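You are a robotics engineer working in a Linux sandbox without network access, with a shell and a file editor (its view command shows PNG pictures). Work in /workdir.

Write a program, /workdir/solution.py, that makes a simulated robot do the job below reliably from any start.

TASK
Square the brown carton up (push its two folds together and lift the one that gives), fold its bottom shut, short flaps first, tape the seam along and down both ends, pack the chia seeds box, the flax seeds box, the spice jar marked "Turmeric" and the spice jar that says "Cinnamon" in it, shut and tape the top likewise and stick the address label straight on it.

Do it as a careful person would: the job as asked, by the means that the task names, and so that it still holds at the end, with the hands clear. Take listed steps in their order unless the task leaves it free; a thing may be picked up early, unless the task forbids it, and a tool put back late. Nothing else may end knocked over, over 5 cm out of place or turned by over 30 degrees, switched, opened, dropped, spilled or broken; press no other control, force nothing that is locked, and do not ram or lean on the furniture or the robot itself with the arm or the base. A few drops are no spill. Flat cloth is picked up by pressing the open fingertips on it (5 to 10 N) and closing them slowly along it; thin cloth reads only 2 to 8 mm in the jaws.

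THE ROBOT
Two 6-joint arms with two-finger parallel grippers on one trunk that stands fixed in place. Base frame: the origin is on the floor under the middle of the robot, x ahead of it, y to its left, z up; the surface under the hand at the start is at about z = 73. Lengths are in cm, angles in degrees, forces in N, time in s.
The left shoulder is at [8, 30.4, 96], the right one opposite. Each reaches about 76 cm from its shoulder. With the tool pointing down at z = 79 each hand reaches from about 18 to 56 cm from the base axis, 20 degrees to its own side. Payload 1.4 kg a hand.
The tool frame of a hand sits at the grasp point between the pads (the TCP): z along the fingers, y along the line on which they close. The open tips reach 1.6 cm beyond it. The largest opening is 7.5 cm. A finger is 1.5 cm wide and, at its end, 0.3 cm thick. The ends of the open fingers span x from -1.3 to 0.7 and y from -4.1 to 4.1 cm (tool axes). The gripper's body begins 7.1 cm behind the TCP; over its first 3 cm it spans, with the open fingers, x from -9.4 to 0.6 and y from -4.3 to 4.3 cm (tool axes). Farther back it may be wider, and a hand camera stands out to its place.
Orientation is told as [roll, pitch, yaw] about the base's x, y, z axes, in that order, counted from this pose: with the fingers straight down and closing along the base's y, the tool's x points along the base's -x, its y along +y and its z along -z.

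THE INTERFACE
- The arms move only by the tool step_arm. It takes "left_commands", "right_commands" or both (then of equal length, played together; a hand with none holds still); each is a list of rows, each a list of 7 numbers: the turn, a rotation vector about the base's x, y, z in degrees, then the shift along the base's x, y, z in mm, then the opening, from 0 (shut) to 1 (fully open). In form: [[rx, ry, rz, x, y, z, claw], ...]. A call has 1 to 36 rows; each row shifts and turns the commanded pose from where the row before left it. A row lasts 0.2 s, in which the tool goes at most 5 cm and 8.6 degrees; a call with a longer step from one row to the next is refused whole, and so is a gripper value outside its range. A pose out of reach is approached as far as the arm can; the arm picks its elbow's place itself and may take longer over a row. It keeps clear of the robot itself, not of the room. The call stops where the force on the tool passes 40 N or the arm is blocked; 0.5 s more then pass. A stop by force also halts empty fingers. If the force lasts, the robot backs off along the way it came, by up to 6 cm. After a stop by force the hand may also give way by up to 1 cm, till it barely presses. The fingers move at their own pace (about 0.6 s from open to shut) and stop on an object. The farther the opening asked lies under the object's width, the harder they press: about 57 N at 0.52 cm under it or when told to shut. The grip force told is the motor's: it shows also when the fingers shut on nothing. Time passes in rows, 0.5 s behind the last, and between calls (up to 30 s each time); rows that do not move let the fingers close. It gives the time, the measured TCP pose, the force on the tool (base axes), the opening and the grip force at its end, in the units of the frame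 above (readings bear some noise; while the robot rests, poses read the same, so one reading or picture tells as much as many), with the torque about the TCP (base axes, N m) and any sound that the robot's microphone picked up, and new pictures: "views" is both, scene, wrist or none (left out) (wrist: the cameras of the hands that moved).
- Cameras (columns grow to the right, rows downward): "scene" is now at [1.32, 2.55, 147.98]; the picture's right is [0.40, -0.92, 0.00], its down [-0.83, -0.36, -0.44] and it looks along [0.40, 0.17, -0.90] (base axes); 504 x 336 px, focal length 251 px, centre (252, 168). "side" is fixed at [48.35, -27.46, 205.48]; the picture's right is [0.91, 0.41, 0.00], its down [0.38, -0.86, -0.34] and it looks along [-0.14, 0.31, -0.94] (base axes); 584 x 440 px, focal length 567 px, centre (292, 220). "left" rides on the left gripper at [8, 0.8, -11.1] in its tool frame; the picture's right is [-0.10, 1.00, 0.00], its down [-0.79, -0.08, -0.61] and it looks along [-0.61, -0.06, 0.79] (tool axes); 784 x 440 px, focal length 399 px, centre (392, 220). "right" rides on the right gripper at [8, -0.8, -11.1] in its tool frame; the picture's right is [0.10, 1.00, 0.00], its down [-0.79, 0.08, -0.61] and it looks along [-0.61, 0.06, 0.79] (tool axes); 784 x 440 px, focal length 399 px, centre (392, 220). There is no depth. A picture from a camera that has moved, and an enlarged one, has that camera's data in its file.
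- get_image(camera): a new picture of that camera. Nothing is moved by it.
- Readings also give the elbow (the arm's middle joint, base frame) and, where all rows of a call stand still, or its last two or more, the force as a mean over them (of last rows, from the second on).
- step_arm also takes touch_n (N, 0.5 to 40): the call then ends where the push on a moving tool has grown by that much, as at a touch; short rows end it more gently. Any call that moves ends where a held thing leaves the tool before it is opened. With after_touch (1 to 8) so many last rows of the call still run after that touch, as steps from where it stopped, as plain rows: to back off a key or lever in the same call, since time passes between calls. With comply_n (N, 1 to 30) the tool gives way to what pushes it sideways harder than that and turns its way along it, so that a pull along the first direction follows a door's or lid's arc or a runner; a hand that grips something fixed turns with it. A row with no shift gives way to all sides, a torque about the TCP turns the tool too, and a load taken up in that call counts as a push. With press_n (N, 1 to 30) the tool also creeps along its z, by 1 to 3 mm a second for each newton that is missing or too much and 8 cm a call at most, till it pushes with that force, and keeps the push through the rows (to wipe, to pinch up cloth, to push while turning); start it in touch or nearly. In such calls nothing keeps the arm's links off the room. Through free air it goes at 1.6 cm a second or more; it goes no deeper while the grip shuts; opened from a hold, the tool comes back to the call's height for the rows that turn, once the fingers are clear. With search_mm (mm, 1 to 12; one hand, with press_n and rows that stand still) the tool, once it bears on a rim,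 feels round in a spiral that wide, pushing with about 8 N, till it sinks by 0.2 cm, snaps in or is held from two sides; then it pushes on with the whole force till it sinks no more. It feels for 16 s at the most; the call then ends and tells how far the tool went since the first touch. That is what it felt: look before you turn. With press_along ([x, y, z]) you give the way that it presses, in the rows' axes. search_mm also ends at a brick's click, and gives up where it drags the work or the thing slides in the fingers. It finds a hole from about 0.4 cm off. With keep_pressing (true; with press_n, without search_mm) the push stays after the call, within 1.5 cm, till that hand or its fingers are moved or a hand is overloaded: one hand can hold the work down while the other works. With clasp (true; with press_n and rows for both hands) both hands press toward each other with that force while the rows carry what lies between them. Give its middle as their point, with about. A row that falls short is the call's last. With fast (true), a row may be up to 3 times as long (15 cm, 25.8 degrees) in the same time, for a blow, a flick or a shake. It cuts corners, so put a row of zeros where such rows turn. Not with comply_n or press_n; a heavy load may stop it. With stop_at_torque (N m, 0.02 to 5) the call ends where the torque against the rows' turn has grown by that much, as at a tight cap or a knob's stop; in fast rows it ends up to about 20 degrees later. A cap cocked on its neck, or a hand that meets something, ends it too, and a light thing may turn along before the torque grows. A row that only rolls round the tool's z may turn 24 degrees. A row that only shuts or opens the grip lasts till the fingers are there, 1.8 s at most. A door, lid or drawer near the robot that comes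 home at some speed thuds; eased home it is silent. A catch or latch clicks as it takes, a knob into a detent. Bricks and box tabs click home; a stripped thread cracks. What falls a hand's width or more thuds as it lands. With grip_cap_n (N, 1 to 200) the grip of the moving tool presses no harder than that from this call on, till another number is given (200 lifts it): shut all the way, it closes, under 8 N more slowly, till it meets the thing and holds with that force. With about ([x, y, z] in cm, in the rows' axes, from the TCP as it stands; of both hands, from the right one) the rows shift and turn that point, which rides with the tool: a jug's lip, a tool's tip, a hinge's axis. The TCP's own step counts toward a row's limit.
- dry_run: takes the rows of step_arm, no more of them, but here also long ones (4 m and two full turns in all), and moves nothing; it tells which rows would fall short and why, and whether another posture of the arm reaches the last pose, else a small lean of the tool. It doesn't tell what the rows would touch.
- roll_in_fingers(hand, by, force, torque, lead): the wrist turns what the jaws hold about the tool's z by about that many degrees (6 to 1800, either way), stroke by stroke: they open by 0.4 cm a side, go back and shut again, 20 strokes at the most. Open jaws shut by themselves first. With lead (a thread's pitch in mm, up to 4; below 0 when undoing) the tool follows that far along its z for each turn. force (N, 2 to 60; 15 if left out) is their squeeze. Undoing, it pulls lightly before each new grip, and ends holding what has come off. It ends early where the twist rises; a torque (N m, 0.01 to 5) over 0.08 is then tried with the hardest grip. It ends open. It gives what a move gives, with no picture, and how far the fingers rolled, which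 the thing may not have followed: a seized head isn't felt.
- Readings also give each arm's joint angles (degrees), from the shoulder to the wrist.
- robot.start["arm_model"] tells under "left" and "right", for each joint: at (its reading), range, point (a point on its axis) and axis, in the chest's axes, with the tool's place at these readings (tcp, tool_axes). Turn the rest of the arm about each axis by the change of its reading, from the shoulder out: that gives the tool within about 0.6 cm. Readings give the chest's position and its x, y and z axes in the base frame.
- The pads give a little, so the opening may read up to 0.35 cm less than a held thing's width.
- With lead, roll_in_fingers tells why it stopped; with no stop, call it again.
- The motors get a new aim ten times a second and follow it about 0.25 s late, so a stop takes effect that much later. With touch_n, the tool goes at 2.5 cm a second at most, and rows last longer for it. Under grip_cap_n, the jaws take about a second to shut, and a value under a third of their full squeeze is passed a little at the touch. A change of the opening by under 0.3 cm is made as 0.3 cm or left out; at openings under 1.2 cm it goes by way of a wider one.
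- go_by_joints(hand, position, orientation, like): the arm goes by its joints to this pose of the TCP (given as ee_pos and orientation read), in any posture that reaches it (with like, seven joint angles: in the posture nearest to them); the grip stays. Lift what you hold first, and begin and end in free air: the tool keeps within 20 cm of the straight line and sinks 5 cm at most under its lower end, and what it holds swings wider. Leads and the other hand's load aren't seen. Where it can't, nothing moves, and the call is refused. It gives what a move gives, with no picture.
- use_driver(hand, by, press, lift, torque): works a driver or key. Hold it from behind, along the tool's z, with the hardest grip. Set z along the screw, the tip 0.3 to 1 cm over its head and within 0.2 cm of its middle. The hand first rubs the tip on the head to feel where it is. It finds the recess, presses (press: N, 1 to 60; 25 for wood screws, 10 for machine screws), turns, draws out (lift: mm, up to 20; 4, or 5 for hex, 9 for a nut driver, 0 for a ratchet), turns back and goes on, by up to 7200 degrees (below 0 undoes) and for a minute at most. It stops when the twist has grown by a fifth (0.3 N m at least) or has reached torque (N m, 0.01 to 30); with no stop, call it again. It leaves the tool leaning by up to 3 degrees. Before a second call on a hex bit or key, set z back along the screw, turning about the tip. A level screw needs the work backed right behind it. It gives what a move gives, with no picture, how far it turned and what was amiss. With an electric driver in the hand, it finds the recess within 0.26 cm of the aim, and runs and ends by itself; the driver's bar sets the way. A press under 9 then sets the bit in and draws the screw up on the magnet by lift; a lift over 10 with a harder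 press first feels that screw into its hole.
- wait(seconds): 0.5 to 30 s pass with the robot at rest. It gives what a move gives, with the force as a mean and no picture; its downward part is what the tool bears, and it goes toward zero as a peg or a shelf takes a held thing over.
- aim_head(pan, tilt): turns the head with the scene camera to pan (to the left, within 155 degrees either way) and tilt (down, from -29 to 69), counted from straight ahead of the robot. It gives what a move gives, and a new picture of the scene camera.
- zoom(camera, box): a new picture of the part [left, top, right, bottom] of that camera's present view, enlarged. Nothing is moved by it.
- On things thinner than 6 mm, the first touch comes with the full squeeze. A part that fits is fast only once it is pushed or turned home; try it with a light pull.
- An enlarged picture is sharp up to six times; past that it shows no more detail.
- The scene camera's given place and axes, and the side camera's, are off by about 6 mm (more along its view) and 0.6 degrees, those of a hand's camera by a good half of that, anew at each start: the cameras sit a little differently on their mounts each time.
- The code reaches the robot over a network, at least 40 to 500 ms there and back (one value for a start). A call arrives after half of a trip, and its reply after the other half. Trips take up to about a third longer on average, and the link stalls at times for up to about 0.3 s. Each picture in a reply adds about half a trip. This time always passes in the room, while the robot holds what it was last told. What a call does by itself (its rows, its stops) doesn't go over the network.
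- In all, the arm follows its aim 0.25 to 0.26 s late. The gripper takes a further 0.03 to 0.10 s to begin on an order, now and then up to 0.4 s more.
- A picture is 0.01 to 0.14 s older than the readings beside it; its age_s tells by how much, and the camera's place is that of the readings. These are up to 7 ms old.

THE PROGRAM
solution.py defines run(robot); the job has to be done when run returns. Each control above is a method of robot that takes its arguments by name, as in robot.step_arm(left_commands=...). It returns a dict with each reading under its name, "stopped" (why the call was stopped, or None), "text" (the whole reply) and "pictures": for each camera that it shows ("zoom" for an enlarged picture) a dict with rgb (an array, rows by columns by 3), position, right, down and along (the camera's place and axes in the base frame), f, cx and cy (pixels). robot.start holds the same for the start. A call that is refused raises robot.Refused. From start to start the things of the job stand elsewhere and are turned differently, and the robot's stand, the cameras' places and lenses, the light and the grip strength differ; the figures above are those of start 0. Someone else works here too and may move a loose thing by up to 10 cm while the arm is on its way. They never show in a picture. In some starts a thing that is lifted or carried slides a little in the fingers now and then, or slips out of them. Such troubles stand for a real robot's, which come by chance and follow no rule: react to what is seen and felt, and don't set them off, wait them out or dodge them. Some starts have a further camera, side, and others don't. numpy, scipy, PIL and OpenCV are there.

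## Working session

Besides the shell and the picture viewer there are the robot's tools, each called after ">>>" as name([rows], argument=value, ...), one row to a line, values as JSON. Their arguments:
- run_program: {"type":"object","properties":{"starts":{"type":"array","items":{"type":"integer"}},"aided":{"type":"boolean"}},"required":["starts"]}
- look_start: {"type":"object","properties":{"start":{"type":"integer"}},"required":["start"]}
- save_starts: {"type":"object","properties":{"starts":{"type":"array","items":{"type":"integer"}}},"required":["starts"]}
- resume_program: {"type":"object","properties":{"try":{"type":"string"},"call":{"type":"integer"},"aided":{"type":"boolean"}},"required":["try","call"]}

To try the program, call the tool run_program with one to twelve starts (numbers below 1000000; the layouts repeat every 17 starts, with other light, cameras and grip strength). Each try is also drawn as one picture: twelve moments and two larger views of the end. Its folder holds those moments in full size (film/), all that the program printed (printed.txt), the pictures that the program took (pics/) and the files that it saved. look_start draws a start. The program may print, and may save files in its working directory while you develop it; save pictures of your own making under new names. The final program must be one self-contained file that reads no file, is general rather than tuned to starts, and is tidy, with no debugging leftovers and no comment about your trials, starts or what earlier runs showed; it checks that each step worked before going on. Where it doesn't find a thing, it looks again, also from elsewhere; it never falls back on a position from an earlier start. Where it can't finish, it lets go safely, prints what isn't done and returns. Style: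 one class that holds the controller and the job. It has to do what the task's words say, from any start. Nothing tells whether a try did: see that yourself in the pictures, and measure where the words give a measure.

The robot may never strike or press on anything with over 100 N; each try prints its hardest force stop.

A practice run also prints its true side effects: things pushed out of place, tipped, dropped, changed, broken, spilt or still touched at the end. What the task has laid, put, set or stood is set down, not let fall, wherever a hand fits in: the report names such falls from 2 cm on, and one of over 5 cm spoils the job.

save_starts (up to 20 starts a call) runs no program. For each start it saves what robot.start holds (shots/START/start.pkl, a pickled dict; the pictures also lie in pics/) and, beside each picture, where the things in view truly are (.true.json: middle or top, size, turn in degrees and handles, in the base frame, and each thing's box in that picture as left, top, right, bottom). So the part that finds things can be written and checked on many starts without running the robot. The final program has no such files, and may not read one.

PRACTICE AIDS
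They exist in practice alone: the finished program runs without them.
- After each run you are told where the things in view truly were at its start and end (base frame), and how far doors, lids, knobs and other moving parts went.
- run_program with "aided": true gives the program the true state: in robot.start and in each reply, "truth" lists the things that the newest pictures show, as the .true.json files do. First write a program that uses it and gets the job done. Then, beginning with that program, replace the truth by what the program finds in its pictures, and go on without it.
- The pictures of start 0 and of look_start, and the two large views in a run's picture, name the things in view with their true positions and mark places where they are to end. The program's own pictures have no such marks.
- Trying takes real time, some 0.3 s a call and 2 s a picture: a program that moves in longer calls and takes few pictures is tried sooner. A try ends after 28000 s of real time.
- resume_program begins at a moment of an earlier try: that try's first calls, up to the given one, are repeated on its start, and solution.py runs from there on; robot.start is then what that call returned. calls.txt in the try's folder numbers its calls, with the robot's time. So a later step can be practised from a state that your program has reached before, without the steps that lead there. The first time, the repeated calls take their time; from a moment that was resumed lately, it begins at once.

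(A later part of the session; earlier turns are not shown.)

```bash
cd /workdir && for f in runs/136_start{213,1017,1070}/log.txt; do echo $f; grep -n "^   roll\|^   tape" $f | sed 's/  */ /g' | cut -d: -f2 | tr '\n' '|' | sed 's/ roll //g; s/\]//g; s/\[//g' | cut -c1-1500; echo; done; cat dev/from.py
```

```text
runs/136_start213/log.txt
12.54 0.14 -3.95 | 9.65 0.21 -3.98 rip| 9.58 0.12 -0.68 rip|10.97 0.26 -0.15 |7.29 0.84 1.58 |7.14 0.78 1.5  rip|2.57 0.55 1.54 rip, rip|-8.15 -0.17 1.35 rip, rip, rip, rip, rip|-12. 0.46 -0.71 |-10.11 0.16 -0.71 rip|-9.98 -0.09 -3.74 rip|-10.09 0.05 -4.03 snap|-13.72 0.61 4.34 | tape -1.43 -0.66 -1.42 -0.7 |12.22 0.16 -4.08 | 9.95 0.35 -3.94 rip| 9.89 0.31 -0.9  rip|10.95 0.35 -0.23 |7.33 0.57 1.1  rip|6.98 0.52 1.05 |2.1 0.46 1.05 rip, rip|-8.55 -0.29 0.77 rip, rip, rip, rip rip,|-11.9 0.47 -0.88 |-10.43 0.08 -1.04 rip|-10.43 0.06 -3.9  rip|-10.48 0.68 -3.9  snap|-13.87 0.62 4.07 | tape -1.36 -0.67 -1.48 -0.67|

runs/136_start1017/log.txt
12.69 0.16 -3.97 | 9.86 0.09 -3.94 rip| 9.92 -0.09 -0.6  rip|11.06 0.2 -0.14 |7.7 0.83 1.54 rip|7.52 0.56 1.49 |2.87 0.47 1.58 rip, rip|-11.67 0.4 -0.68 |-10.77 0.38 -0.65 rip|-10.85 0.57 -3.53 rip|-10.84 0.83 -3.8  snap|-13.57 0.36 4.14 | tape -1.74 -0.96 -1.64 -0.95|12.35 0.07 -3.88 |10.12 0.07 -3.92 rip|10.12 0.11 -0.74 rip|10.99 0.19 -0.18 |7.78 0.55 1.3  |7.33 0.4 1.26 rip|2.51 0.39 1.39 rip, rip|-11.53 0.43 -0.56 |-10.68 0.3 -0.77 rip|-10.73 0.33 -3.67 rip|-10.58 0.67 -3.76 snap|-13.72 0.4 3.97 | tape -1.76 -0.97 -1.85 -0.97|

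runs/136_start1070/log.txt
12.55 -0.1 -4.16 |10.03 -0.01 -4.22 rip|10.04 0.03 -0.89 rip|11.16 0.08 -0.03 |8. 0.42 1.19 |7.57 0.17 1.06 rip|2.51 0.14 1.05 rip, rip|-8.06 -0.29 1.22 rip, rip, rip, rip rip,|-11.11 -0.01 -0.79 |-10.02 -0.37 -1.18 rip|-10.03 -0.34 -3.88 rip|-9.99 -0.04 -4.23 snap|-13.3 0.01 3.85 | tape -1.21 -0.47 -1.28 -0.48|12.56 0.02 -3.96 |10.3 0.21 -3.85 rip|10.29 0.1 -0.79 rip|11.41 0.3 -0.08 |7.96 0.47 0.97 |7.47 0.1 0.84 rip| 1.92 -0.2 0.83 rip, rip|-8.08 -0.27 1.05 rip, rip, rip, rip rip,|-11.03 0.17 -0.8  |-9.78 -0.48 -1.12 rip|-9.74 -0.41 -3.83 rip|-9.74 -0.05 -4.04 rip, snap|-13.58 0.22 4.05 | tape -1.2 -0.46 -1.33 -0.48|

def run(robot):
    import sys
    out = sys.stdout; sys.stdout = open('log.txt', 'w', buffering=1)
    b = Dev(robot); b.first, b.last = FIRST, LAST
    try: b.do_job()
    except Exception: traceback.print_exc(file=sys.stdout)
    sys.stdout = out; L = open('log.txt').read().splitlines()
    print(*[' '.join(l.split())[:170] for l in L if not l.startswith(('   confirm','   overlap','   roll','   check'))][:34], sep='\n')
```

```bash
cd /workdir && cat py; grep -n "^def \|^class " tools/S.py S.py 2>/dev/null | head; cat tools/data.py | head -40; cat tools/mock3.py | head -80; cat dev/allm.py
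```

```text
#!/bin/bash
# runs a script with S importable
PYTHONPATH=/workdir:$PYTHONPATH exec python3 "$@"
S.py:8:def loadpic(f):
S.py:12:def sheet(ims,cols,scale=1,out='/workdir/view/a.png'):
S.py:19:def label(im,t): 
S.py:22:def truth(s):
S.py:28:def latest(s,name): return fetch(sorted(glob.glob(f'/workdir/runs/*_start{s}/{name}.pkl'))[-1])
S.py:29:def draw(pic,model,values,im=None,col=(0,255,255),crop=3):
S.py:38:class Still:
S.py:40:def mosaic(run, numbers, b=None):
S.py:51:def bot(run, call):
from S import *
import re
def samples(run):
    """(bot, picture, logged fit, truth text) for each logged measurement of the carton"""
    calls=[l.split()[-1] for l in open(f'runs/{run}/calls.txt')]
    Z_=sorted(int(f.split('/')[-1].split('_')[0]) for f in glob.glob(f'runs/{run}/pics/*_zoom.png'))
    zi=np.cumsum([c=='zoom' for c in calls])-1
    sts=sorted(int(f.split('st_')[-1][:4]) for f in glob.glob(f'runs/{run}/st_*'))
    for l in open(f'runs/{run}/log.txt'):
        m=re.match(r'\s+(m|SEARCH) q=(\S+) at \[(.*?)\] yaw (\S+) skew (\S+) up \[(.*?)\] \[(\d+)\](.*)',l)
        if not m: continue
        n=int(m[7]); k=n-2 if calls[n-1]!='zoom' else n-1; N=[]
        while calls[k]=='zoom': N.insert(0,Z_[zi[k]]); k-=1
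        N=N[-4:] if len(N)>5 or m[1]=="SEARCH" else N
        if not N: continue
        st=max(s for s in sts if s<=n or s==sts[0]); b=bot(run,st); stage=sts.index(max([s for s in sts if s<n] or sts[:1]))+1
        p=np.array(m[3].split(),float); yaw=float(m[4]); lying=abs(p[2]-79.85)<.3
        f=shift(p)@turn(Z,yaw)@(turn(X,90) if lying else np.eye(4))
        b.carton=dict(frame=f,skew=float(m[5]),upper=np.array(m[6].split(),float),lower=np.full(4,90.*(stage>=6 and (lying or p[2]<80))))
        yield b,mosaic(run,N,b),dict(run=run,call=n,q=float(m[2]),kind=m[1],truth=m[8],stage=stage)
def pic(run, call):
    calls=[l.split()[-1] for l in open(f'runs/{run}/calls.txt')]
    Z_=sorted(int(f.split('/')[-1].split('_')[0]) for f in glob.glob(f'runs/{run}/pics/*_zoom.png'))
    zi=np.cumsum([c=='zoom' for c in calls])-1
    k=call-1; N=[]
    while calls[k]=='zoom': N.insert(0,Z_[zi[k]]); k-=1
    return mosaic(run,N)['rgb']
"""runs a dev function against a robot that only follows its commands; vision is replaced by the stored overview"""
import sys; sys.path.insert(0,'/workdir')
from S import *
class M:
    def __init__(s,start):
        s.st=pickle.load(open(f'/workdir/shots/{start}/start.pkl','rb')); s.t=0
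        s.P={h:(np.array(s.st[h+'_ee_pos']),Rotation.from_euler('xyz',s.st[h+'_orientation'],degrees=True).as_matrix()@DOWN) for h in SIDE}; s.w={'left':7.49,'right':7.49}; s.start=s.rep()
    def rep(s):
        p=s.st['pictures']; r={'stopped':None,'text':'','truth':[],'clock':s.t,'pictures':dict(p,zoom=p['scene'])}
        for h,(p,R) in s.P.items(): r.update({h+'_ee_pos':p,h+'_orientation':Rotation.from_matrix(R@DOWN).as_euler('xyz',degrees=True),h+'_contact_force':[0,0,0],h+'_ft_torque':[0,0,0],h+'_gripper_width':s.w[h]})
        return r
    def step_arm(s,**k):
        for h in s.P:
            rows=k.get(h+'_commands',[]); assert len(rows)<=36
            for r in rows:
                assert np.linalg.norm(r[:3])<8.6 and np.linalg.norm(r[3:6])<50
                p,R=s.P[h]; s.P[h]=(p+np.array(r[3:6])/10,Rotation.from_rotvec(r[:3],degrees=True).as_matrix()@R); s.w[h]=7.49*r[6]
        s.t+=.8+.2*max(len(k.get(h+'_commands',[])) for h in SIDE); return s.rep()
    def __getattr__(s,n): return lambda **k:s.rep()
class Mock(Dev):
    def __init__(s,start):
        super().__init__(M(start)); s.s=start
        f=f'/tmp/mock{start}.pkl'
        if not os.path.exists(f):
            o=latest(start,'overview'); s.head=o; s.park(); s.take_tone_of_wood(o); s.find_furniture(o); super().find_flat_carton(o); super().find_gun(o)
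            for n in THINGS: super().find_thing(n,o)
            del s.solids['unknown']; d={k:v for k,v in s.__dict__.items() if k in('solids','things','carton','wood','table_edge')}; d['head']=dict(o,rgb=o['rgb'][:9,:9],fields={}); pickle.dump(d,open(f,'wb'))
        else: s.park()
        s.__dict__.update(pickle.load(open(f,'rb')))
    def survey(s): pass
    def mark(s,tag): pass
    def mine(s,*a): pass
    def tell(s,*a,**k): pass
    def note(s,*a):
        if s.verbose: super().note(*a)
    def overview(s): return {}
    def take_flap(s,hand,way,gap): s.travel(hand,way[0],gap); s.move(hand,way[1]); s.grip(hand,.3)
    def snap(s,*a): pass
    def look(s,*a,**k): return {}
    def find_flat_carton(s,p): pass
    def find_gun(s,p): pass
    def find_thing(s,*a): pass
    def check_carton(s,*a,**k): s.park()
    def feel_for_strip(s,e,o): s.move('left',e); return e
if os.path.exists('/workdir/dev/mockmore.py'): exec(open('/workdir/dev/mockmore.py').read())
if __name__=='__main__':
    src=open(sys.argv[1]).read().replace('Dev(robot)','robot').replace('b.verbose = True','b.verbose = VERB'); VERB=len(sys.argv)==3; exec(src)
    for st in map(int,sys.argv[2:]):
        b=Mock(st); t=time.time()
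        try: run(b); print(st,'mock ok t=%.0f cpu=%.0f'%(b.robot.t,time.time()-t))
        except Trouble as e: print(st,'TROUBLE',e,[f.name for f in traceback.extract_tb(sys.exc_info()[2])[2:]])
def run(robot):
    b = Dev(robot); b.do_job()
```

```bash
cd /workdir && cat > /tmp/e.py <<'E'
from tools.ed import sub
sub('src/d_capture.py', '''    def tour(self, hand, target, count):''', '''    def glance(self, hand, target, direction):
        """A picture that a hand takes of a point from about a direction."""
        n = 4000
        outwards = unit(unit(direction) + self.random.normal(0, .25, (n, 3)))
        eyes = tool(-outwards, self.random.normal(size=(n, 3)), target + self.random.uniform(20, 27, (n, 1)) * outwards)
        frames = eyes @ turn(Y, 30) @ shift((-8, 0, 11))
        angles, margin = self.solve(hand, frames)
        usable = np.flatnonzero(margin > 8)
        rating = np.minimum(self.clearance(hand, angles[usable], self.obstacles(), FULL_OPENING) - 2.5, .5)
        cost = abs(angles - self.aimed_angles(hand)).max(1) / 900 - 3 * outwards @ unit(direction)
        self.travel(hand, frames[usable[self.best('take a closer look', rating, cost[usable])]], FULL_OPENING, hold=2)
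        picture = self.hand_picture(hand)
        self.park(hand)
        return picture

    def tour(self, hand, target, count):''')
E
cat tools/ed.py; PYTHONPATH=. python3 /tmp/e.py && ./build dev/all.py && cat S.py | head -8 && cat > /tmp/t.py <<'E'
from S import *
import glob
for f in sorted(glob.glob('/workdir/runs/136_start*/st_*tapebott*'))[:12]:
    run=f.split('/')[-2]; b=bot(run,int(f.split('st_')[-1][:4]))
    top=carton_top(b.carton); target=apply(top,(LENGTH/2+BOARD,0,-3)); d=top[:3,0]+.8*Z
    got={}
    def travel(hand,goal,*a,**k):
        t=time.time(); w=b.plan(hand,b.aimed_angles(hand),b.solve(hand,goal)[0],b.obstacles()); got.update(goal=goal,n=len(w),t=time.time()-t)
    b.travel=travel; b.hand_picture=lambda h:0; b.park=lambda h:0
    t=time.time(); b.glance('right',target,d)
    eye=apply(got['goal'],(8,0,-11)); v=np.linalg.inv(top)[:3,:3]@(eye-target)
    print(run, v.round(1), b.solve('right',got['goal'])[0].round(), got['n'], '%.1f %.1f'%(got['t'],time.time()-t))
E
./py /tmp/t.py
```

```text
def sub(path, old, new, count=1):
    path='/workdir/src/'+path if not path.startswith(('/','dev','src','tools')) else path
    s=open(path).read()
    assert s.count(old)>=1, ('missing', path, old[:60])
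    assert count!=1 or s.count(old)==1, ('ambiguous', path, old[:60])
    open(path,'w').write(s.replace(old,new))
"""from S import * : the program's code for offline work"""
import glob as _g, sys as _s
_src=''.join(open(f).read() for f in sorted(_g.glob('/workdir/src/[a-y]_*.py')))+'\n\nSTATE=None\n'+open('/workdir/dev/wrap.py').read()
open('/tmp/S_src.py','w').write(_src)
exec(compile(_src,'/tmp/S_src.py','exec'))
import glob, json, os, sys
from PIL import Image
def loadpic(f):
136_start1017 [ 2.7 -6.3 25.3] [ 14.  34.  67.  68. 108. -95.] 2 0.0 0.0
136_start1021 [  8.8 -13.3  18.5] [-22.  56.  67.  70.  21.  93.] 2 0.0 0.0
136_start1031 [ 13.5 -11.4  18.1] [-26.  52.  73.  72.  23. 103.] 2 0.0 0.0
136_start1052 [ 12.6 -10.   17.1] [-24.  58.  67.  73.  23. 101.] 2 0.0 0.0
136_start1056 [11.8 -6.7 20.7] [-23.  50.  67.  78.  34. 103.] 2 0.0 0.0
136_start1065 [ 12.7 -11.2  15. ] [-24.  62.  66.  81.  19.  90.] 2 0.0 0.0
136_start1066 [ 3.8 -5.7 22.8] [-17.  38.  80.  57.  44. 105.] 2 0.0 0.0
136_start1070 [ 12.7 -10.   17.1] [-25.  55.  70.  73.  23.  99.] 2 0.0 0.0
136_start113 [ 8.6 -4.  23.3] [-19.  47.  62.  78.  44. 105.] 2 0.0 0.0
136_start138 [ 4.6 -6.8 21.5] [-16.  52.  61.  68.  40. 100.] 2 0.0 0.0
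136_start213 [ 4.3 -6.3 20.7] [-14.  58.  51.  70.  41. 103.] 2 0.0 0.0
136_start222 [14.9 -7.1 15.9] [-22.  55.  66.  78.  27. 114.] 2 0.0 0.0
```

```bash
cd /workdir && python3 - <<'E'
import re
s=open('src/d_capture.py').read()
a=s.index('    def glance'); b=s.index('    def tour')
s=s[:a]+'''    def glance(self, hand, target, direction):
        """A picture that a hand takes of a point, from as near to a direction as it can get."""
        angles = self.random.uniform(LOWER + 16, UPPER - 16, (100000, 6)) + self.errors[hand][:6]
        frames = self.pose_at(hand, angles)
        sight = target - apply(frames, HAND_EYE)
        in_view = (unit(sight) * (frames[:, :3, :3] @ HAND_GAZE)).sum(1) > cos(15)
        usable = in_view & (abs(np.linalg.norm(sight, axis=1) - 25) < 8) & (angles[:, 2] > 35)
        rating = np.minimum(self.clearance(hand, angles[usable], self.obstacles(), FULL_OPENING) - 3, .3)
        index = self.best('take a closer look', rating, -3 * unit(sight[usable]) @ -direction)
        self.travel(hand, frames[usable][index], FULL_OPENING, hold=2)
        picture = self.hand_picture(hand)
        self.park(hand)
        return picture

'''+s[b:]
s=s.replace("apply(frames, (8, 0, -11)), frames[:, :3, :3] @ unit((-.45, 0, .9))","apply(frames, HAND_EYE), frames[:, :3, :3] @ HAND_GAZE")
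open('src/d_capture.py','w').write(s)
s=open('src/a_geometry.py').read()
s=s.replace("""TIP = 1.6  # from the TCP to the fingers' ends
""","""TIP = 1.6  # from the TCP to the fingers' ends
HAND_EYE, HAND_GAZE = (8, 0, -11), np.array([-.447, 0, .894])  # a hand's camera and the middle of its view past the fingers
""")
open('src/a_geometry.py','w').write(s)
E
sed -i 's/d=top\[:3,0\]+.8\*Z/d=top[:3,0]/' /tmp/t.py; ./py /tmp/t.py
```

```text
136_start1017 [ 14.7 -28.    4.4] [-31.  29.  97.  36.  36. -97.] 2 0.0 0.2
136_start1021 [  9.7 -18.5  18.6] [ -4.  34.  68.  57.  78. -89.] 2 0.0 0.1
136_start1031 [ 10.4 -23.1   2.1] [-25.  18. 136. -20.  27. -92.] 3 0.0 0.2
136_start1052 [  7.5 -17.7  14.9] [-31.  56.  78.  60.  25.  70.] 2 0.0 0.1
136_start1056 [  8.6 -31.2   3.3] [-35.  35.  88.  67.  34. -88.] 2 0.0 0.1
136_start1065 [ 11.7 -29.6   2.3] [-32.  31.  97.  45.  33. -95.] 2 0.0 0.1
136_start1066 [ 13.9 -16.    3.3] [-17.  54.  55.  65.  32. -86.] 2 0.0 0.1
136_start1070 [ 10.1 -23.    2.1] [-25.  17. 136. -21.  26. -90.] 4 0.1 0.2
136_start113 [ 13.  -28.4   2.3] [-32.  31.  96.  45.  33. -96.] 2 0.0 0.1
136_start138 [  7.4 -24.2  18. ] [-13.  34.  62.  65.  57. -80.] 2 0.0 0.1
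136_start213 [  7.9 -19.5  20.4] [ -3.  33.  67.  51.  78. -91.] 2 0.0 0.1
136_start222 [ 12.7 -29.6   2.3] [-32.  30.  97.  44.  33. -90.] 2 0.0 0.1
```

```bash
cd /workdir && sed -i 's/(100000, 6)/(300000, 6)/' src/d_capture.py && sed -i 's/d=top\[:3,0\]$/d=unit(top[:3,0]+.6*Z)/' /tmp/t.py && ./py /tmp/t.py && cat > dev/all3.py <<'E'
class Dev3(Dev):
    walls = 0
    def tape_shut(s):
        super().tape_shut()
        top = carton_top(s.carton)
        p = s.glance('right', apply(top, (LENGTH / 2 + BOARD, 0, -3)), unit(top[:3, 0] + .6 * Z))
        keep(f'wall{s.walls}', dict(p, top=top)); s.walls += 1
def run(robot):
    import sys
    out = sys.stdout; sys.stdout = open('log.txt', 'w', buffering=1)
    b = Dev3(robot)
    try: b.do_job(); b.park(); keep('end', b.look(carton_top(b.carton)[None, :3, 3], 5))
    except Exception: traceback.print_exc(file=sys.stdout)
    sys.stdout = out; L = open('log.txt').read().splitlines()
    print(*[l[:90] for l in dict.fromkeys(l for l in L if 'TROUBLE' in l)][:4], L[-1][:90], sep='\n')
E
./build dev/all3.py && python3 -c "import solution" && wc -l solution.py
```

```text
136_start1017 [ 12.7 -18.6  15.4] [-14.  30.  72.  60.  54. -93.] 2 0.0 0.5
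136_start1021 [  9.7 -18.5  18.6] [ -4.  34.  68.  57.  78. -89.] 2 0.0 0.4
136_start1031 [  7.3 -14.   22.1] [-29.  38.  85.  62.  37.  91.] 2 0.0 0.4
136_start1052 [  7.5 -17.7  14.9] [-31.  56.  78.  60.  25.  70.] 2 0.0 0.4
136_start1056 [ 15.  -14.7   5.7] [-17.  33.  90.  39.  35. -99.] 2 0.0 0.4
136_start1065 [  6.9 -14.5  18.2] [  2.  27.  81.  62.  86. -94.] 2 0.0 0.5
136_start1066 [ 13.9 -16.    3.3] [-17.  54.  55.  65.  32. -86.] 2 0.0 0.6
136_start1070 [  7.5 -13.8  22.3] [-29.  37.  85.  61.  36.  93.] 2 0.0 0.4
136_start113 [  7.6 -13.5  18.2] [  2.  27.  81.  62.  86. -94.] 2 0.0 0.4
136_start138 [ 4.8 -9.8 23.9] [ 11.  40.  58.  62. 102. -92.] 2 0.0 0.4
136_start213 [  7.9 -19.5  20.4] [ -3.  33.  67.  51.  78. -91.] 2 0.0 0.4
136_start222 [ 5.8 -7.  24.4] [-20.  35.  79.  59.  47. 102.] 2 0.0 0.4
2901 solution.py
```

>>> run_program(starts=[225,226,227,228,229,230,231,232,233,234,235,236])

```text
start 225: the program ran to its end; ended at 1710 s after 634 calls; force stops 0; side effects: none; picture: runs/137_start225/film.png
truly, at the start (base frame, cm): brown carton middle [51.7, -6.3, 73.2], turned -82.0 degrees; chia seeds box middle [52.4, 25.7, 77.2], turned -93.0 degrees; brown carton inside top [47.5, -6.9, 79.8], turned -82.0 degrees; flax seeds box middle [51.0, 15.1, 77.2], turned -102.0 degrees; spice jar middle [44.0, 26.6, 77.0], turned -87.0 degrees; spice jar middle [42.6, 16.2, 77.0], turned -105.0 degrees; address label middle [61.8, 19.2, 81.0], turned -97.0 degrees; lid middle [44.0, 26.6, 79.9], turned -87.0 degrees; lid middle [42.6, 16.2, 79.9], turned -105.0 degrees; brown carton left bottom flap middle [43.7, -4.9, 73.8], turned to 0.0 degrees (shut 90.0, open 0.0); brown carton front bottom flap middle [43.7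, -7.5, 73.2], turned to 0.0 degrees (shut 90.0, open 0.0); brown carton back bottom flap middle [45.5, -20.3, 74.0], turned to 0.0 degrees (shut 90.0, open 0.0); brown carton left wall middle [51.4, -3.8, 73.8], turned to 2.0 degrees (shut 90.0, open 0.0); brown carton back wall middle [53.5, -19.2, 74.0], turned to 178.0 degrees (shut 90.0, open 0.0); parcel parts tray middle [55.7, 20.0, 73.4], turned -97.0 degrees; brown carton left top flap middle [59.0, -2.8, 73.8], turned to 0.0 degrees (shut 90.0, open 0.0)
truly, at the end (base frame, cm): brown carton middle [51.9, -14.5, 78.0], turned -48.0 degrees; chia seeds box middle [50.6, -19.8, 77.4], turned 42.0 degrees; brown carton inside top [46.9, -19.0, 73.8], turned -48.0 degrees; flax seeds box middle [46.3, -15.2, 77.4], turned 41.0 degrees; spice jar middle [45.6, -22.7, 77.1], turned -65.0 degrees; spice jar middle [42.1, -18.7, 77.2], turned -78.0 degrees; address label middle [48.9, -17.0, 83.0], turned -138.0 degrees; brown carton back wall middle [42.0, -23.5, 78.0], turned to 90.3 degrees (shut 90.0, open 0.0); parcel fittings tray middle [54.4, -44.2, 73.4], turned -89.0 degrees; brown carton back top flap middle [44.4, -21.3, 82.8], turned to 90.2 degrees (shut 90.0, open 0.0); red tape gun middle [54.3, -43.7, 76.4], turned 1.0 degrees
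truly, parts that move: brown carton left bottom flap turns from 90 (shut) to 0 (open) degrees: 0 at the start, -0.6 to 107.8 on the way, 89.6 at the end; brown carton front bottom flap turns from 90 (shut) to 0 (open) degrees: 0 at the start, -0.3 to 90.4 on the way, 90 at the end; brown carton back bottom flap turns from 90 (shut) to 0 (open) degrees: 0 at the start, -12 to 90.4 on the way, 90 at the end; brown carton left wall turns from 90 (shut) to 0 (open) degrees: 2 at the start, 2 to 91.6 on the way, 89.7 at the end; brown carton back wall turns from 90 (shut) to 0 (open) degrees: 178 at the start, 45 to 178 on the way, 90.3 at the end; brown carton left top flap turns from 90 (shut) to 0 (open) degrees: 0 at the start, 0 to 96.9 on the way, 89.9 at the end; brown carton front top flap turns from 90 (shut) to 0 (open) degrees: 0 at the start, -10.8 to 90.4 on the way, 90.2 at the end; brown carton back top flap turns from 90 (shut) to 0 (open) degrees: 0 at the start, 0 to 90.4 on the way, 90.2 at the end
The carton is packed, taped and labelled.

start 226: the program ran to its end; ended at 1727 s after 623 calls; force stops 0; side effects: none; picture: runs/137_start226/film.png
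truly, at the start (base frame, cm): brown carton middle [34.4, -13.4, 73.2], turned -92.0 degrees; chia seeds box middle [36.9, 15.4, 77.2], turned -87.0 degrees; brown carton inside top [30.2, -13.3, 79.8], turned -92.0 degrees; flax seeds box middle [36.7, 4.7, 77.2], turned -96.0 degrees; spice jar middle [28.4, 15.4, 77.0], turned -81.0 degrees; spice jar middle [28.2, 4.9, 77.0], turned -99.0 degrees; address label middle [46.9, 10.0, 81.0], turned -91.0 degrees; lid middle [28.2, 4.9, 79.9], turned -99.0 degrees; lid middle [28.4, 15.4, 79.9], turned -81.0 degrees; parcel parts tray middle [40.8, 10.1, 73.4], turned -91.0 degrees; brown carton left wall middle [34.5, -10.9, 73.8], turned to 2.0 degrees (shut 90.0, open 0.0); brown carton left bottom flap middle [26.7, -10.7, 73.8], turned to 0.0 degrees (shut 90.0, open 0.0); brown carton front bottom flap middle [26.3, -13.2, 73.2], turned to 0.0 degrees (shut 90.0, open 0.0); brown carton left top flap middle [42.2, -11.1, 73.8], turned to 0.0 degrees (shut 90.0, open 0.0); label feeder middle [50.7, 10.0, 77.2], turned -91.0 degrees; brown carton front top flap middle [42.5, -13.7, 73.2], turned to 0.0 degrees (shut 90.0, open 0.0)
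truly, at the end (base frame, cm): brown carton middle [51.6, -14.8, 78.0], turned -50.0 degrees; chia seeds box middle [50.4, -20.0, 77.4], turned -140.0 degrees; flax seeds box middle [46.1, -15.1, 77.4], turned 39.0 degrees; spice jar middle [45.9, -23.8, 77.2], turned -102.0 degrees; spice jar middle [41.8, -18.9, 77.2], turned -120.0 degrees; address label middle [48.6, -17.0, 83.0], turned -138.0 degrees; red tape gun middle [39.0, -48.1, 76.4], turned -3.0 degrees; parcel fittings tray middle [39.4, -48.6, 73.4], turned -93.0 degrees; brown carton back wall middle [41.4, -23.4, 78.0], turned to 90.2 degrees (shut 90.0, open 0.0); brown carton back top flap middle [43.9, -21.3, 82.8], turned to 90.2 degrees (shut 90.0, open 0.0); lid middle [45.8, -23.8, 80.2], turned -102.0 degrees
truly, parts that move: brown carton left wall turns from 90 (shut) to 0 (open) degrees: 2 at the start, 2 to 135 on the way, 89.8 at the end; brown carton left bottom flap turns from 90 (shut) to 0 (open) degrees: 0 at the start, 0 to 107.4 on the way, 89.6 at the end; brown carton front bottom flap turns from 90 (shut) to 0 (open) degrees: 0 at the start, 0 to 90.4 on the way, 90 at the end; brown carton left top flap turns from 90 (shut) to 0 (open) degrees: 0 at the start, 0 to 99.6 on the way, 89.9 at the end; brown carton front top flap turns from 90 (shut) to 0 (open) degrees: 0 at the start, -11.6 to 90.4 on the way, 90.2 at the end; brown carton back wall turns from 90 (shut) to 0 (open) degrees: 178 at the start, 45 to 178 on the way, 90.2 at the end; brown carton back bottom flap turns from 90 (shut) to 0 (open) degrees: 0 at the start, -12.7 to 90.4 on the way, 90 at the end; brown carton back top flap turns from 90 (shut) to 0 (open) degrees: 0 at the start, -0.2 to 90.4 on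 the way, 90.2 at the end
   TROUBLE an arm was stopped: stopped in row 7 (right hand): the held thing left the tool
   TROUBLE an arm was stopped: stopped in row 6 (left hand): the held thing left the tool;
The carton is packed, taped and labelled.

start 227: the program ran to its end; ended at 1569 s after 584 calls; force stops 0; side effects: none; picture: runs/137_start227/film.png
truly, at the start (base frame, cm): brown carton middle [44.8, -28.2, 73.2], turned 29.0 degrees; chia seeds box middle [45.8, 25.4, 77.2], turned -154.0 degrees; brown carton inside top [46.8, -31.9, 79.8], turned 29.0 degrees; flax seeds box middle [35.9, 21.4, 77.2], turned -163.0 degrees; spice jar middle [42.4, 33.2, 77.0], turned -148.0 degrees; spice jar middle [32.7, 29.2, 77.0], turned -166.0 degrees; address label middle [44.8, 14.1, 81.0], turned -158.0 degrees; lid middle [32.7, 29.2, 79.9], turned -166.0 degrees; brown carton left top flap middle [38.9, -22.6, 73.8], turned to 0.0 degrees (shut 90.0, open 0.0); brown carton front top flap middle [40.9, -21.0, 73.2], turned to 0.0 degrees (shut 90.0, open 0.0); label feeder middle [46.3, 10.6, 77.2], turned -158.0 degrees; brown carton left wall middle [42.6, -29.4, 73.8], turned to 2.0 degrees (shut 90.0, open 0.0); parcel parts tray middle [42.5, 19.8, 73.4], turned -158.0 degrees; lid middle [42.4, 33.2, 79.9], turned -148.0 degrees; brown carton back top flap middle [52.3, -14.8, 74.0], turned to 0.0 degrees (shut 90.0, open 0.0); brown carton right top flap middle [54.7, -14.0, 73.4], turned to -0.0 degrees (shut 90.0, open 0.0)
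truly, at the end (base frame, cm): brown carton middle [52.6, -14.4, 78.0], turned -49.0 degrees; chia seeds box middle [51.6, -19.8, 77.4], turned -139.0 degrees; brown carton inside top [47.6, -18.8, 73.8], turned -49.0 degrees; flax seeds box middle [47.1, -14.9, 77.4], turned -138.0 degrees; spice jar middle [47.7, -23.5, 77.2], turned -106.0 degrees; spice jar middle [43.0, -18.5, 77.2], turned -137.0 degrees; address label middle [49.6, -16.6, 83.0], turned -137.0 degrees; red tape gun middle [44.5, -57.2, 76.4], turned -7.0 degrees; parcel fittings tray middle [44.5, -57.5, 73.4], turned -98.0 degrees; brown carton back wall middle [42.6, -23.3, 78.0], turned to 90.4 degrees (shut 90.0, open 0.0); brown carton back top flap middle [45.1, -21.1, 82.8], turned to 90.2 degrees (shut 90.0, open 0.0)
truly, parts that move: brown carton left top flap turns from 90 (shut) to 0 (open) degrees: 0 at the start, 0 to 98.1 on the way, 89.9 at the end; brown carton front top flap turns from 90 (shut) to 0 (open) degrees: 0 at the start, -10.3 to 90.4 on the way, 90.2 at the end; brown carton left wall turns from 90 (shut) to 0 (open) degrees: 2 at the start, 2 to 135 on the way, 89.6 at the end; brown carton back top flap turns from 90 (shut) to 0 (open) degrees: 0 at the start, 0 to 90.4 on the way, 90.2 at the end; brown carton right top flap turns from 90 (shut) to 0 (open) degrees: -0 at the start, -0 to 100.2 on the way, 89.9 at the end; brown carton left bottom flap turns from 90 (shut) to 0 (open) degrees: 0 at the start, -1 to 107.7 on the way, 89.6 at the end; brown carton back wall turns from 90 (shut) to 0 (open) degrees: 178 at the start, 45 to 178 on the way, 90.4 at the end; brown carton front bottom flap turns from 90 (shut) to 0 (open) degrees: 0 at the start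, 0 to 90.4 on the way, 90 at the end
The carton is packed, taped and labelled.

start 228: the program ran to its end; ended at 1633 s after 603 calls; force stops 0; side effects: none; picture: runs/137_start228/film.png
truly, at the start (base frame, cm): brown carton middle [34.3, -18.7, 73.2], turned -83.0 degrees; chia seeds box middle [34.0, 18.4, 77.2], turned -86.0 degrees; brown carton inside top [30.1, -19.3, 79.8], turned -83.0 degrees; flax seeds box middle [34.1, 7.7, 77.2], turned -95.0 degrees; spice jar middle [25.5, 18.2, 77.0], turned -80.0 degrees; spice jar middle [25.6, 7.7, 77.0], turned -98.0 degrees; address label middle [44.1, 13.3, 81.0], turned -90.0 degrees; lid middle [25.5, 18.2, 79.9], turned -80.0 degrees; lid middle [25.6, 7.7, 79.9], turned -98.0 degrees; brown carton left wall middle [34.0, -16.2, 73.8], turned to 2.0 degrees (shut 90.0, open 0.0); brown carton left bottom flap middle [26.3, -17.2, 73.8], turned to 0.0 degrees (shut 90.0, open 0.0); brown carton front bottom flap middle [26.2, -19.7, 73.2], turned to 0.0 degrees (shut 90.0, open 0.0); parcel parts tray middle [38.0, 13.3, 73.4], turned -90.0 degrees; brown carton left top flap middle [41.7, -15.3, 73.8], turned to 0.0 degrees (shut 90.0, open 0.0); brown carton front top flap middle [42.4, -17.7, 73.2], turned to 0.0 degrees (shut 90.0, open 0.0); label feeder middle [47.9, 13.3, 77.2], turned -90.0 degrees
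truly, at the end (base frame, cm): brown carton middle [52.5, -15.3, 78.0], turned -50.0 degrees; chia seeds box middle [51.4, -20.6, 77.4], turned 38.0 degrees; brown carton inside top [47.4, -19.6, 73.8], turned -50.0 degrees; flax seeds box middle [47.5, -15.4, 77.4], turned 41.0 degrees; spice jar middle [47.8, -24.6, 77.2], turned 39.0 degrees; address label middle [44.6, -21.6, 83.0], turned -143.0 degrees; red tape gun middle [38.4, -55.8, 76.4], turned -1.0 degrees; parcel fittings tray middle [38.6, -56.3, 73.4], turned -90.0 degrees; brown carton back wall middle [42.4, -23.9, 78.0], turned to 90.2 degrees (shut 90.0, open 0.0); brown carton back top flap middle [44.9, -21.8, 82.8], turned to 90.3 degrees (shut 90.0, open 0.0)
truly, parts that move: brown carton left wall turns from 90 (shut) to 0 (open) degrees: 2 at the start, 2 to 135 on the way, 89.8 at the end; brown carton left bottom flap turns from 90 (shut) to 0 (open) degrees: 0 at the start, 0 to 107.3 on the way, 89.6 at the end; brown carton front bottom flap turns from 90 (shut) to 0 (open) degrees: 0 at the start, 0 to 90.4 on the way, 90 at the end; brown carton left top flap turns from 90 (shut) to 0 (open) degrees: 0 at the start, 0 to 99.9 on the way, 89.9 at the end; brown carton front top flap turns from 90 (shut) to 0 (open) degrees: 0 at the start, -9.7 to 90.4 on the way, 90.2 at the end; brown carton back wall turns from 90 (shut) to 0 (open) degrees: 178 at the start, 45 to 178 on the way, 90.2 at the end; brown carton back bottom flap turns from 90 (shut) to 0 (open) degrees: 0 at the start, -12.6 to 90.4 on the way, 90 at the end; brown carton back top flap turns from 90 (shut) to 0 (open) degrees: 0 at the start, 0 to 90.4 on the way, 90.3 at the end
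The carton is packed, taped and labelled.

start 229: the program ran to its end; ended at 1534 s after 568 calls; force stops 0; side effects: none; picture: runs/137_start229/film.png
truly, at the start (base frame, cm): brown carton middle [35.7, -22.0, 73.2], turned -91.0 degrees; chia seeds box middle [35.7, 9.2, 77.2], turned -81.0 degrees; brown carton inside top [31.5, -22.0, 79.8], turned -91.0 degrees; flax seeds box middle [36.6, -1.5, 77.2], turned -90.0 degrees; spice jar middle [27.2, 8.2, 77.0], turned -75.0 degrees; spice jar middle [28.2, -2.2, 77.0], turned -93.0 degrees; address label middle [46.2, 4.9, 81.0], turned -85.0 degrees; lid middle [28.2, -2.2, 79.9], turned -93.0 degrees; brown carton left bottom flap middle [28.0, -19.4, 73.8], turned to 0.0 degrees (shut 90.0, open 0.0); brown carton front bottom flap middle [27.5, -21.9, 73.2], turned to 0.0 degrees (shut 90.0, open 0.0); brown carton left wall middle [35.7, -19.5, 73.8], turned to 2.0 degrees (shut 90.0, open 0.0); brown carton left top flap middle [43.4, -19.6, 73.8], turned to 0.0 degrees (shut 90.0, open 0.0); brown carton back bottom flap middle [27.4, -34.9, 74.0], turned to 0.0 degrees (shut 90.0, open 0.0); brown carton front top flap middle [43.8, -22.1, 73.2], turned to 0.0 degrees (shut 90.0, open 0.0); brown carton back wall middle [35.5, -35.0, 74.0], turned to 178.0 degrees (shut 90.0, open 0.0); lid middle [27.2, 8.2, 79.9], turned -75.0 degrees
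truly, at the end (base frame, cm): brown carton middle [52.3, -16.7, 78.0], turned -49.0 degrees; chia seeds box middle [51.2, -21.7, 77.4], turned -139.0 degrees; brown carton inside top [47.3, -21.1, 73.8], turned -49.0 degrees; flax seeds box middle [46.8, -16.7, 77.4], turned -139.0 degrees; spice jar middle [46.9, -25.7, 77.2], turned -87.0 degrees; spice jar middle [42.7, -20.2, 77.2], turned -113.0 degrees; address label middle [49.6, -19.0, 83.0], turned -139.0 degrees; red tape gun middle [38.3, -64.7, 76.4], turned 5.0 degrees; parcel fittings tray middle [38.0, -64.1, 73.4], turned -90.0 degrees; brown carton back wall middle [42.3, -25.5, 78.0], turned to 90.3 degrees (shut 90.0, open 0.0); brown carton back top flap middle [44.8, -23.3, 82.8], turned to 90.2 degrees (shut 90.0, open 0.0); lid middle [46.8, -25.7, 80.2], turned -87.0 degrees
truly, parts that move: brown carton left bottom flap turns from 90 (shut) to 0 (open) degrees: 0 at the start, -0.4 to 109.6 on the way, 89.6 at the end; brown carton front bottom flap turns from 90 (shut) to 0 (open) degrees: 0 at the start, 0 to 90.4 on the way, 90 at the end; brown carton left wall turns from 90 (shut) to 0 (open) degrees: 2 at the start, 2 to 135 on the way, 89.7 at the end; brown carton left top flap turns from 90 (shut) to 0 (open) degrees: 0 at the start, -0.1 to 99.9 on the way, 89.9 at the end; brown carton back bottom flap turns from 90 (shut) to 0 (open) degrees: 0 at the start, -13.1 to 90.4 on the way, 90 at the end; brown carton front top flap turns from 90 (shut) to 0 (open) degrees: 0 at the start, -15.4 to 90.4 on the way, 90.2 at the end; brown carton back wall turns from 90 (shut) to 0 (open) degrees: 178 at the start, 45 to 178 on the way, 90.3 at the end; brown carton back top flap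 turns from 90 (shut) to 0 (open) degrees: 0 at the start, 0 to 90.4 on the way, 90.2 at the end
The carton is packed, taped and labelled.

start 230: the program ran to its end; ended at 1680 s after 598 calls; force stops 0; side effects: none; picture: runs/137_start230/film.png
truly, at the start (base frame, cm): brown carton middle [42.8, -20.7, 73.2], turned -42.0 degrees; chia seeds box middle [34.0, 11.9, 77.2], turned 4.0 degrees; brown carton inside top [40.0, -23.9, 79.8], turned -42.0 degrees; flax seeds box middle [44.7, 11.9, 77.2], turned -5.0 degrees; spice jar middle [34.3, 3.4, 77.0], turned 10.0 degrees; spice jar middle [44.8, 3.4, 77.0], turned -8.0 degrees; address label middle [39.2, 22.0, 81.0], turned 0.0 degrees; brown carton left wall middle [41.0, -19.0, 73.8], turned to 2.0 degrees (shut 90.0, open 0.0); brown carton left bottom flap middle [35.7, -24.8, 73.8], turned to 0.0 degrees (shut 90.0, open 0.0); brown carton left top flap middle [46.2, -13.3, 73.8], turned to 0.0 degrees (shut 90.0, open 0.0); brown carton front bottom flap middle [37.3, -26.7, 73.2], turned to 0.0 degrees (shut 90.0, open 0.0); lid middle [34.3, 3.4, 79.9], turned 10.0 degrees; brown carton front top flap middle [48.3, -14.7, 73.2], turned to 0.0 degrees (shut 90.0, open 0.0); lid middle [44.8, 3.4, 79.9], turned -8.0 degrees; brown carton back wall middle [52.4, -29.5, 74.0], turned to 178.0 degrees (shut 90.0, open 0.0); brown carton back bottom flap middle [46.9, -35.5, 74.0], turned to 0.0 degrees (shut 90.0, open 0.0)
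truly, at the end (base frame, cm): brown carton middle [51.6, -15.2, 78.0], turned -50.0 degrees; chia seeds box middle [50.2, -20.6, 77.4], turned 40.0 degrees; brown carton inside top [46.5, -19.4, 73.8], turned -50.0 degrees; flax seeds box middle [46.1, -15.7, 77.4], turned 40.0 degrees; spice jar middle [46.0, -24.2, 77.2], turned 21.0 degrees; spice jar middle [42.1, -19.3, 77.2], turned 63.0 degrees; address label middle [48.5, -16.9, 83.0], turned -140.0 degrees; red tape gun middle [42.8, -55.4, 76.4], turned 1.0 degrees; parcel fittings tray middle [43.2, -56.3, 73.4], turned -88.0 degrees; label feeder middle [39.2, 25.8, 77.2], turned 0.0 degrees; brown carton back wall middle [41.4, -23.8, 78.0], turned to 90.5 degrees (shut 90.0, open 0.0); brown carton back top flap middle [43.9, -21.7, 82.8], turned to 90.2 degrees (shut 90.0, open 0.0)
truly, parts that move: brown carton left wall turns from 90 (shut) to 0 (open) degrees: 2 at the start, 2 to 135 on the way, 89.5 at the end; brown carton left bottom flap turns from 90 (shut) to 0 (open) degrees: 0 at the start, 0 to 109.1 on the way, 89.6 at the end; brown carton left top flap turns from 90 (shut) to 0 (open) degrees: 0 at the start, 0 to 99.9 on the way, 89.9 at the end; brown carton front bottom flap turns from 90 (shut) to 0 (open) degrees: 0 at the start, -0.1 to 90.4 on the way, 90 at the end; brown carton front top flap turns from 90 (shut) to 0 (open) degrees: 0 at the start, -9.9 to 90.4 on the way, 90.2 at the end; brown carton back wall turns from 90 (shut) to 0 (open) degrees: 178 at the start, 45 to 178 on the way, 90.5 at the end; brown carton back bottom flap turns from 90 (shut) to 0 (open) degrees: 0 at the start, -12.3 to 90.4 on the way, 90 at the end; brown carton back top flap turns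 from 90 (shut) to 0 (open) degrees: 0 at the start, -0.3 to 90.4 on the way, 90.2 at the end
The carton is packed, taped and labelled.

start 231: the program ran to its end; ended at 1540 s after 560 calls; force stops 0; side effects: none; picture: runs/137_start231/film.png
truly, at the start (base frame, cm): chia seeds box middle [41.2, 14.2, 77.2], turned -85.0 degrees; brown carton inside top [36.4, -19.4, 79.8], turned -105.0 degrees; flax seeds box middle [41.4, 3.5, 77.2], turned -94.0 degrees; spice jar middle [32.7, 13.8, 77.0], turned -79.0 degrees; spice jar middle [32.9, 3.3, 77.0], turned -97.0 degrees; address label middle [51.4, 9.2, 81.0], turned -89.0 degrees; brown carton back wall middle [37.0, -33.0, 74.0], turned to 178.0 degrees (shut 90.0, open 0.0); brown carton left wall middle [41.1, -18.1, 73.8], turned to 2.0 degrees (shut 90.0, open 0.0); brown carton back bottom flap middle [29.1, -30.9, 74.0], turned to 0.0 degrees (shut 90.0, open 0.0); brown carton front bottom flap middle [32.6, -18.3, 73.2], turned to 0.0 degrees (shut 90.0, open 0.0); brown carton left bottom flap middle [33.6, -16.0, 73.8], turned to 0.0 degrees (shut 90.0, open 0.0); brown carton back top flap middle [44.8, -35.2, 74.0], turned to 0.0 degrees (shut 90.0, open 0.0); brown carton left top flap middle [48.6, -20.2, 73.8], turned to 0.0 degrees (shut 90.0, open 0.0); brown carton front top flap middle [48.3, -22.7, 73.2], turned to 0.0 degrees (shut 90.0, open 0.0); lid middle [32.9, 3.3, 79.9], turned -97.0 degrees; lid middle [32.7, 13.8, 79.9], turned -79.0 degrees
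truly, at the end (base frame, cm): brown carton middle [52.0, -15.1, 78.0], turned -50.0 degrees; chia seeds box middle [50.5, -20.2, 77.4], turned -140.0 degrees; brown carton inside top [46.9, -19.4, 73.8], turned -50.0 degrees; flax seeds box middle [46.7, -15.4, 77.4], turned 40.0 degrees; spice jar middle [46.3, -23.9, 77.2], turned 21.0 degrees; spice jar middle [42.2, -18.5, 77.2], turned -102.0 degrees; address label middle [49.0, -17.3, 83.0], turned -141.0 degrees; red tape gun middle [43.9, -58.3, 76.4], turned 3.0 degrees; parcel fittings tray middle [44.2, -58.5, 73.4], turned -88.0 degrees; brown carton back wall middle [41.8, -23.8, 78.0], turned to 90.4 degrees (shut 90.0, open 0.0); brown carton back top flap middle [44.3, -21.6, 82.8], turned to 90.2 degrees (shut 90.0, open 0.0); lid middle [46.2, -23.9, 80.2], turned 21.0 degrees
truly, parts that move: brown carton back wall turns from 90 (shut) to 0 (open) degrees: 178 at the start, 45 to 178 on the way, 90.4 at the end; brown carton left wall turns from 90 (shut) to 0 (open) degrees: 2 at the start, 2 to 135 on the way, 89.6 at the end; brown carton back bottom flap turns from 90 (shut) to 0 (open) degrees: 0 at the start, -13.3 to 90.4 on the way, 90 at the end; brown carton front bottom flap turns from 90 (shut) to 0 (open) degrees: 0 at the start, 0 to 90.4 on the way, 90 at the end; brown carton left bottom flap turns from 90 (shut) to 0 (open) degrees: 0 at the start, -0.2 to 110.4 on the way, 89.6 at the end; brown carton back top flap turns from 90 (shut) to 0 (open) degrees: 0 at the start, 0 to 90.4 on the way, 90.2 at the end; brown carton left top flap turns from 90 (shut) to 0 (open) degrees: 0 at the start, 0 to 99.9 on the way, 89.9 at the end; brown carton front top flap turns from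 90 (shut) to 0 (open) degrees: 0 at the start, -10.4 to 90.4 on the way, 90.2 at the end
The carton is packed, taped and labelled.

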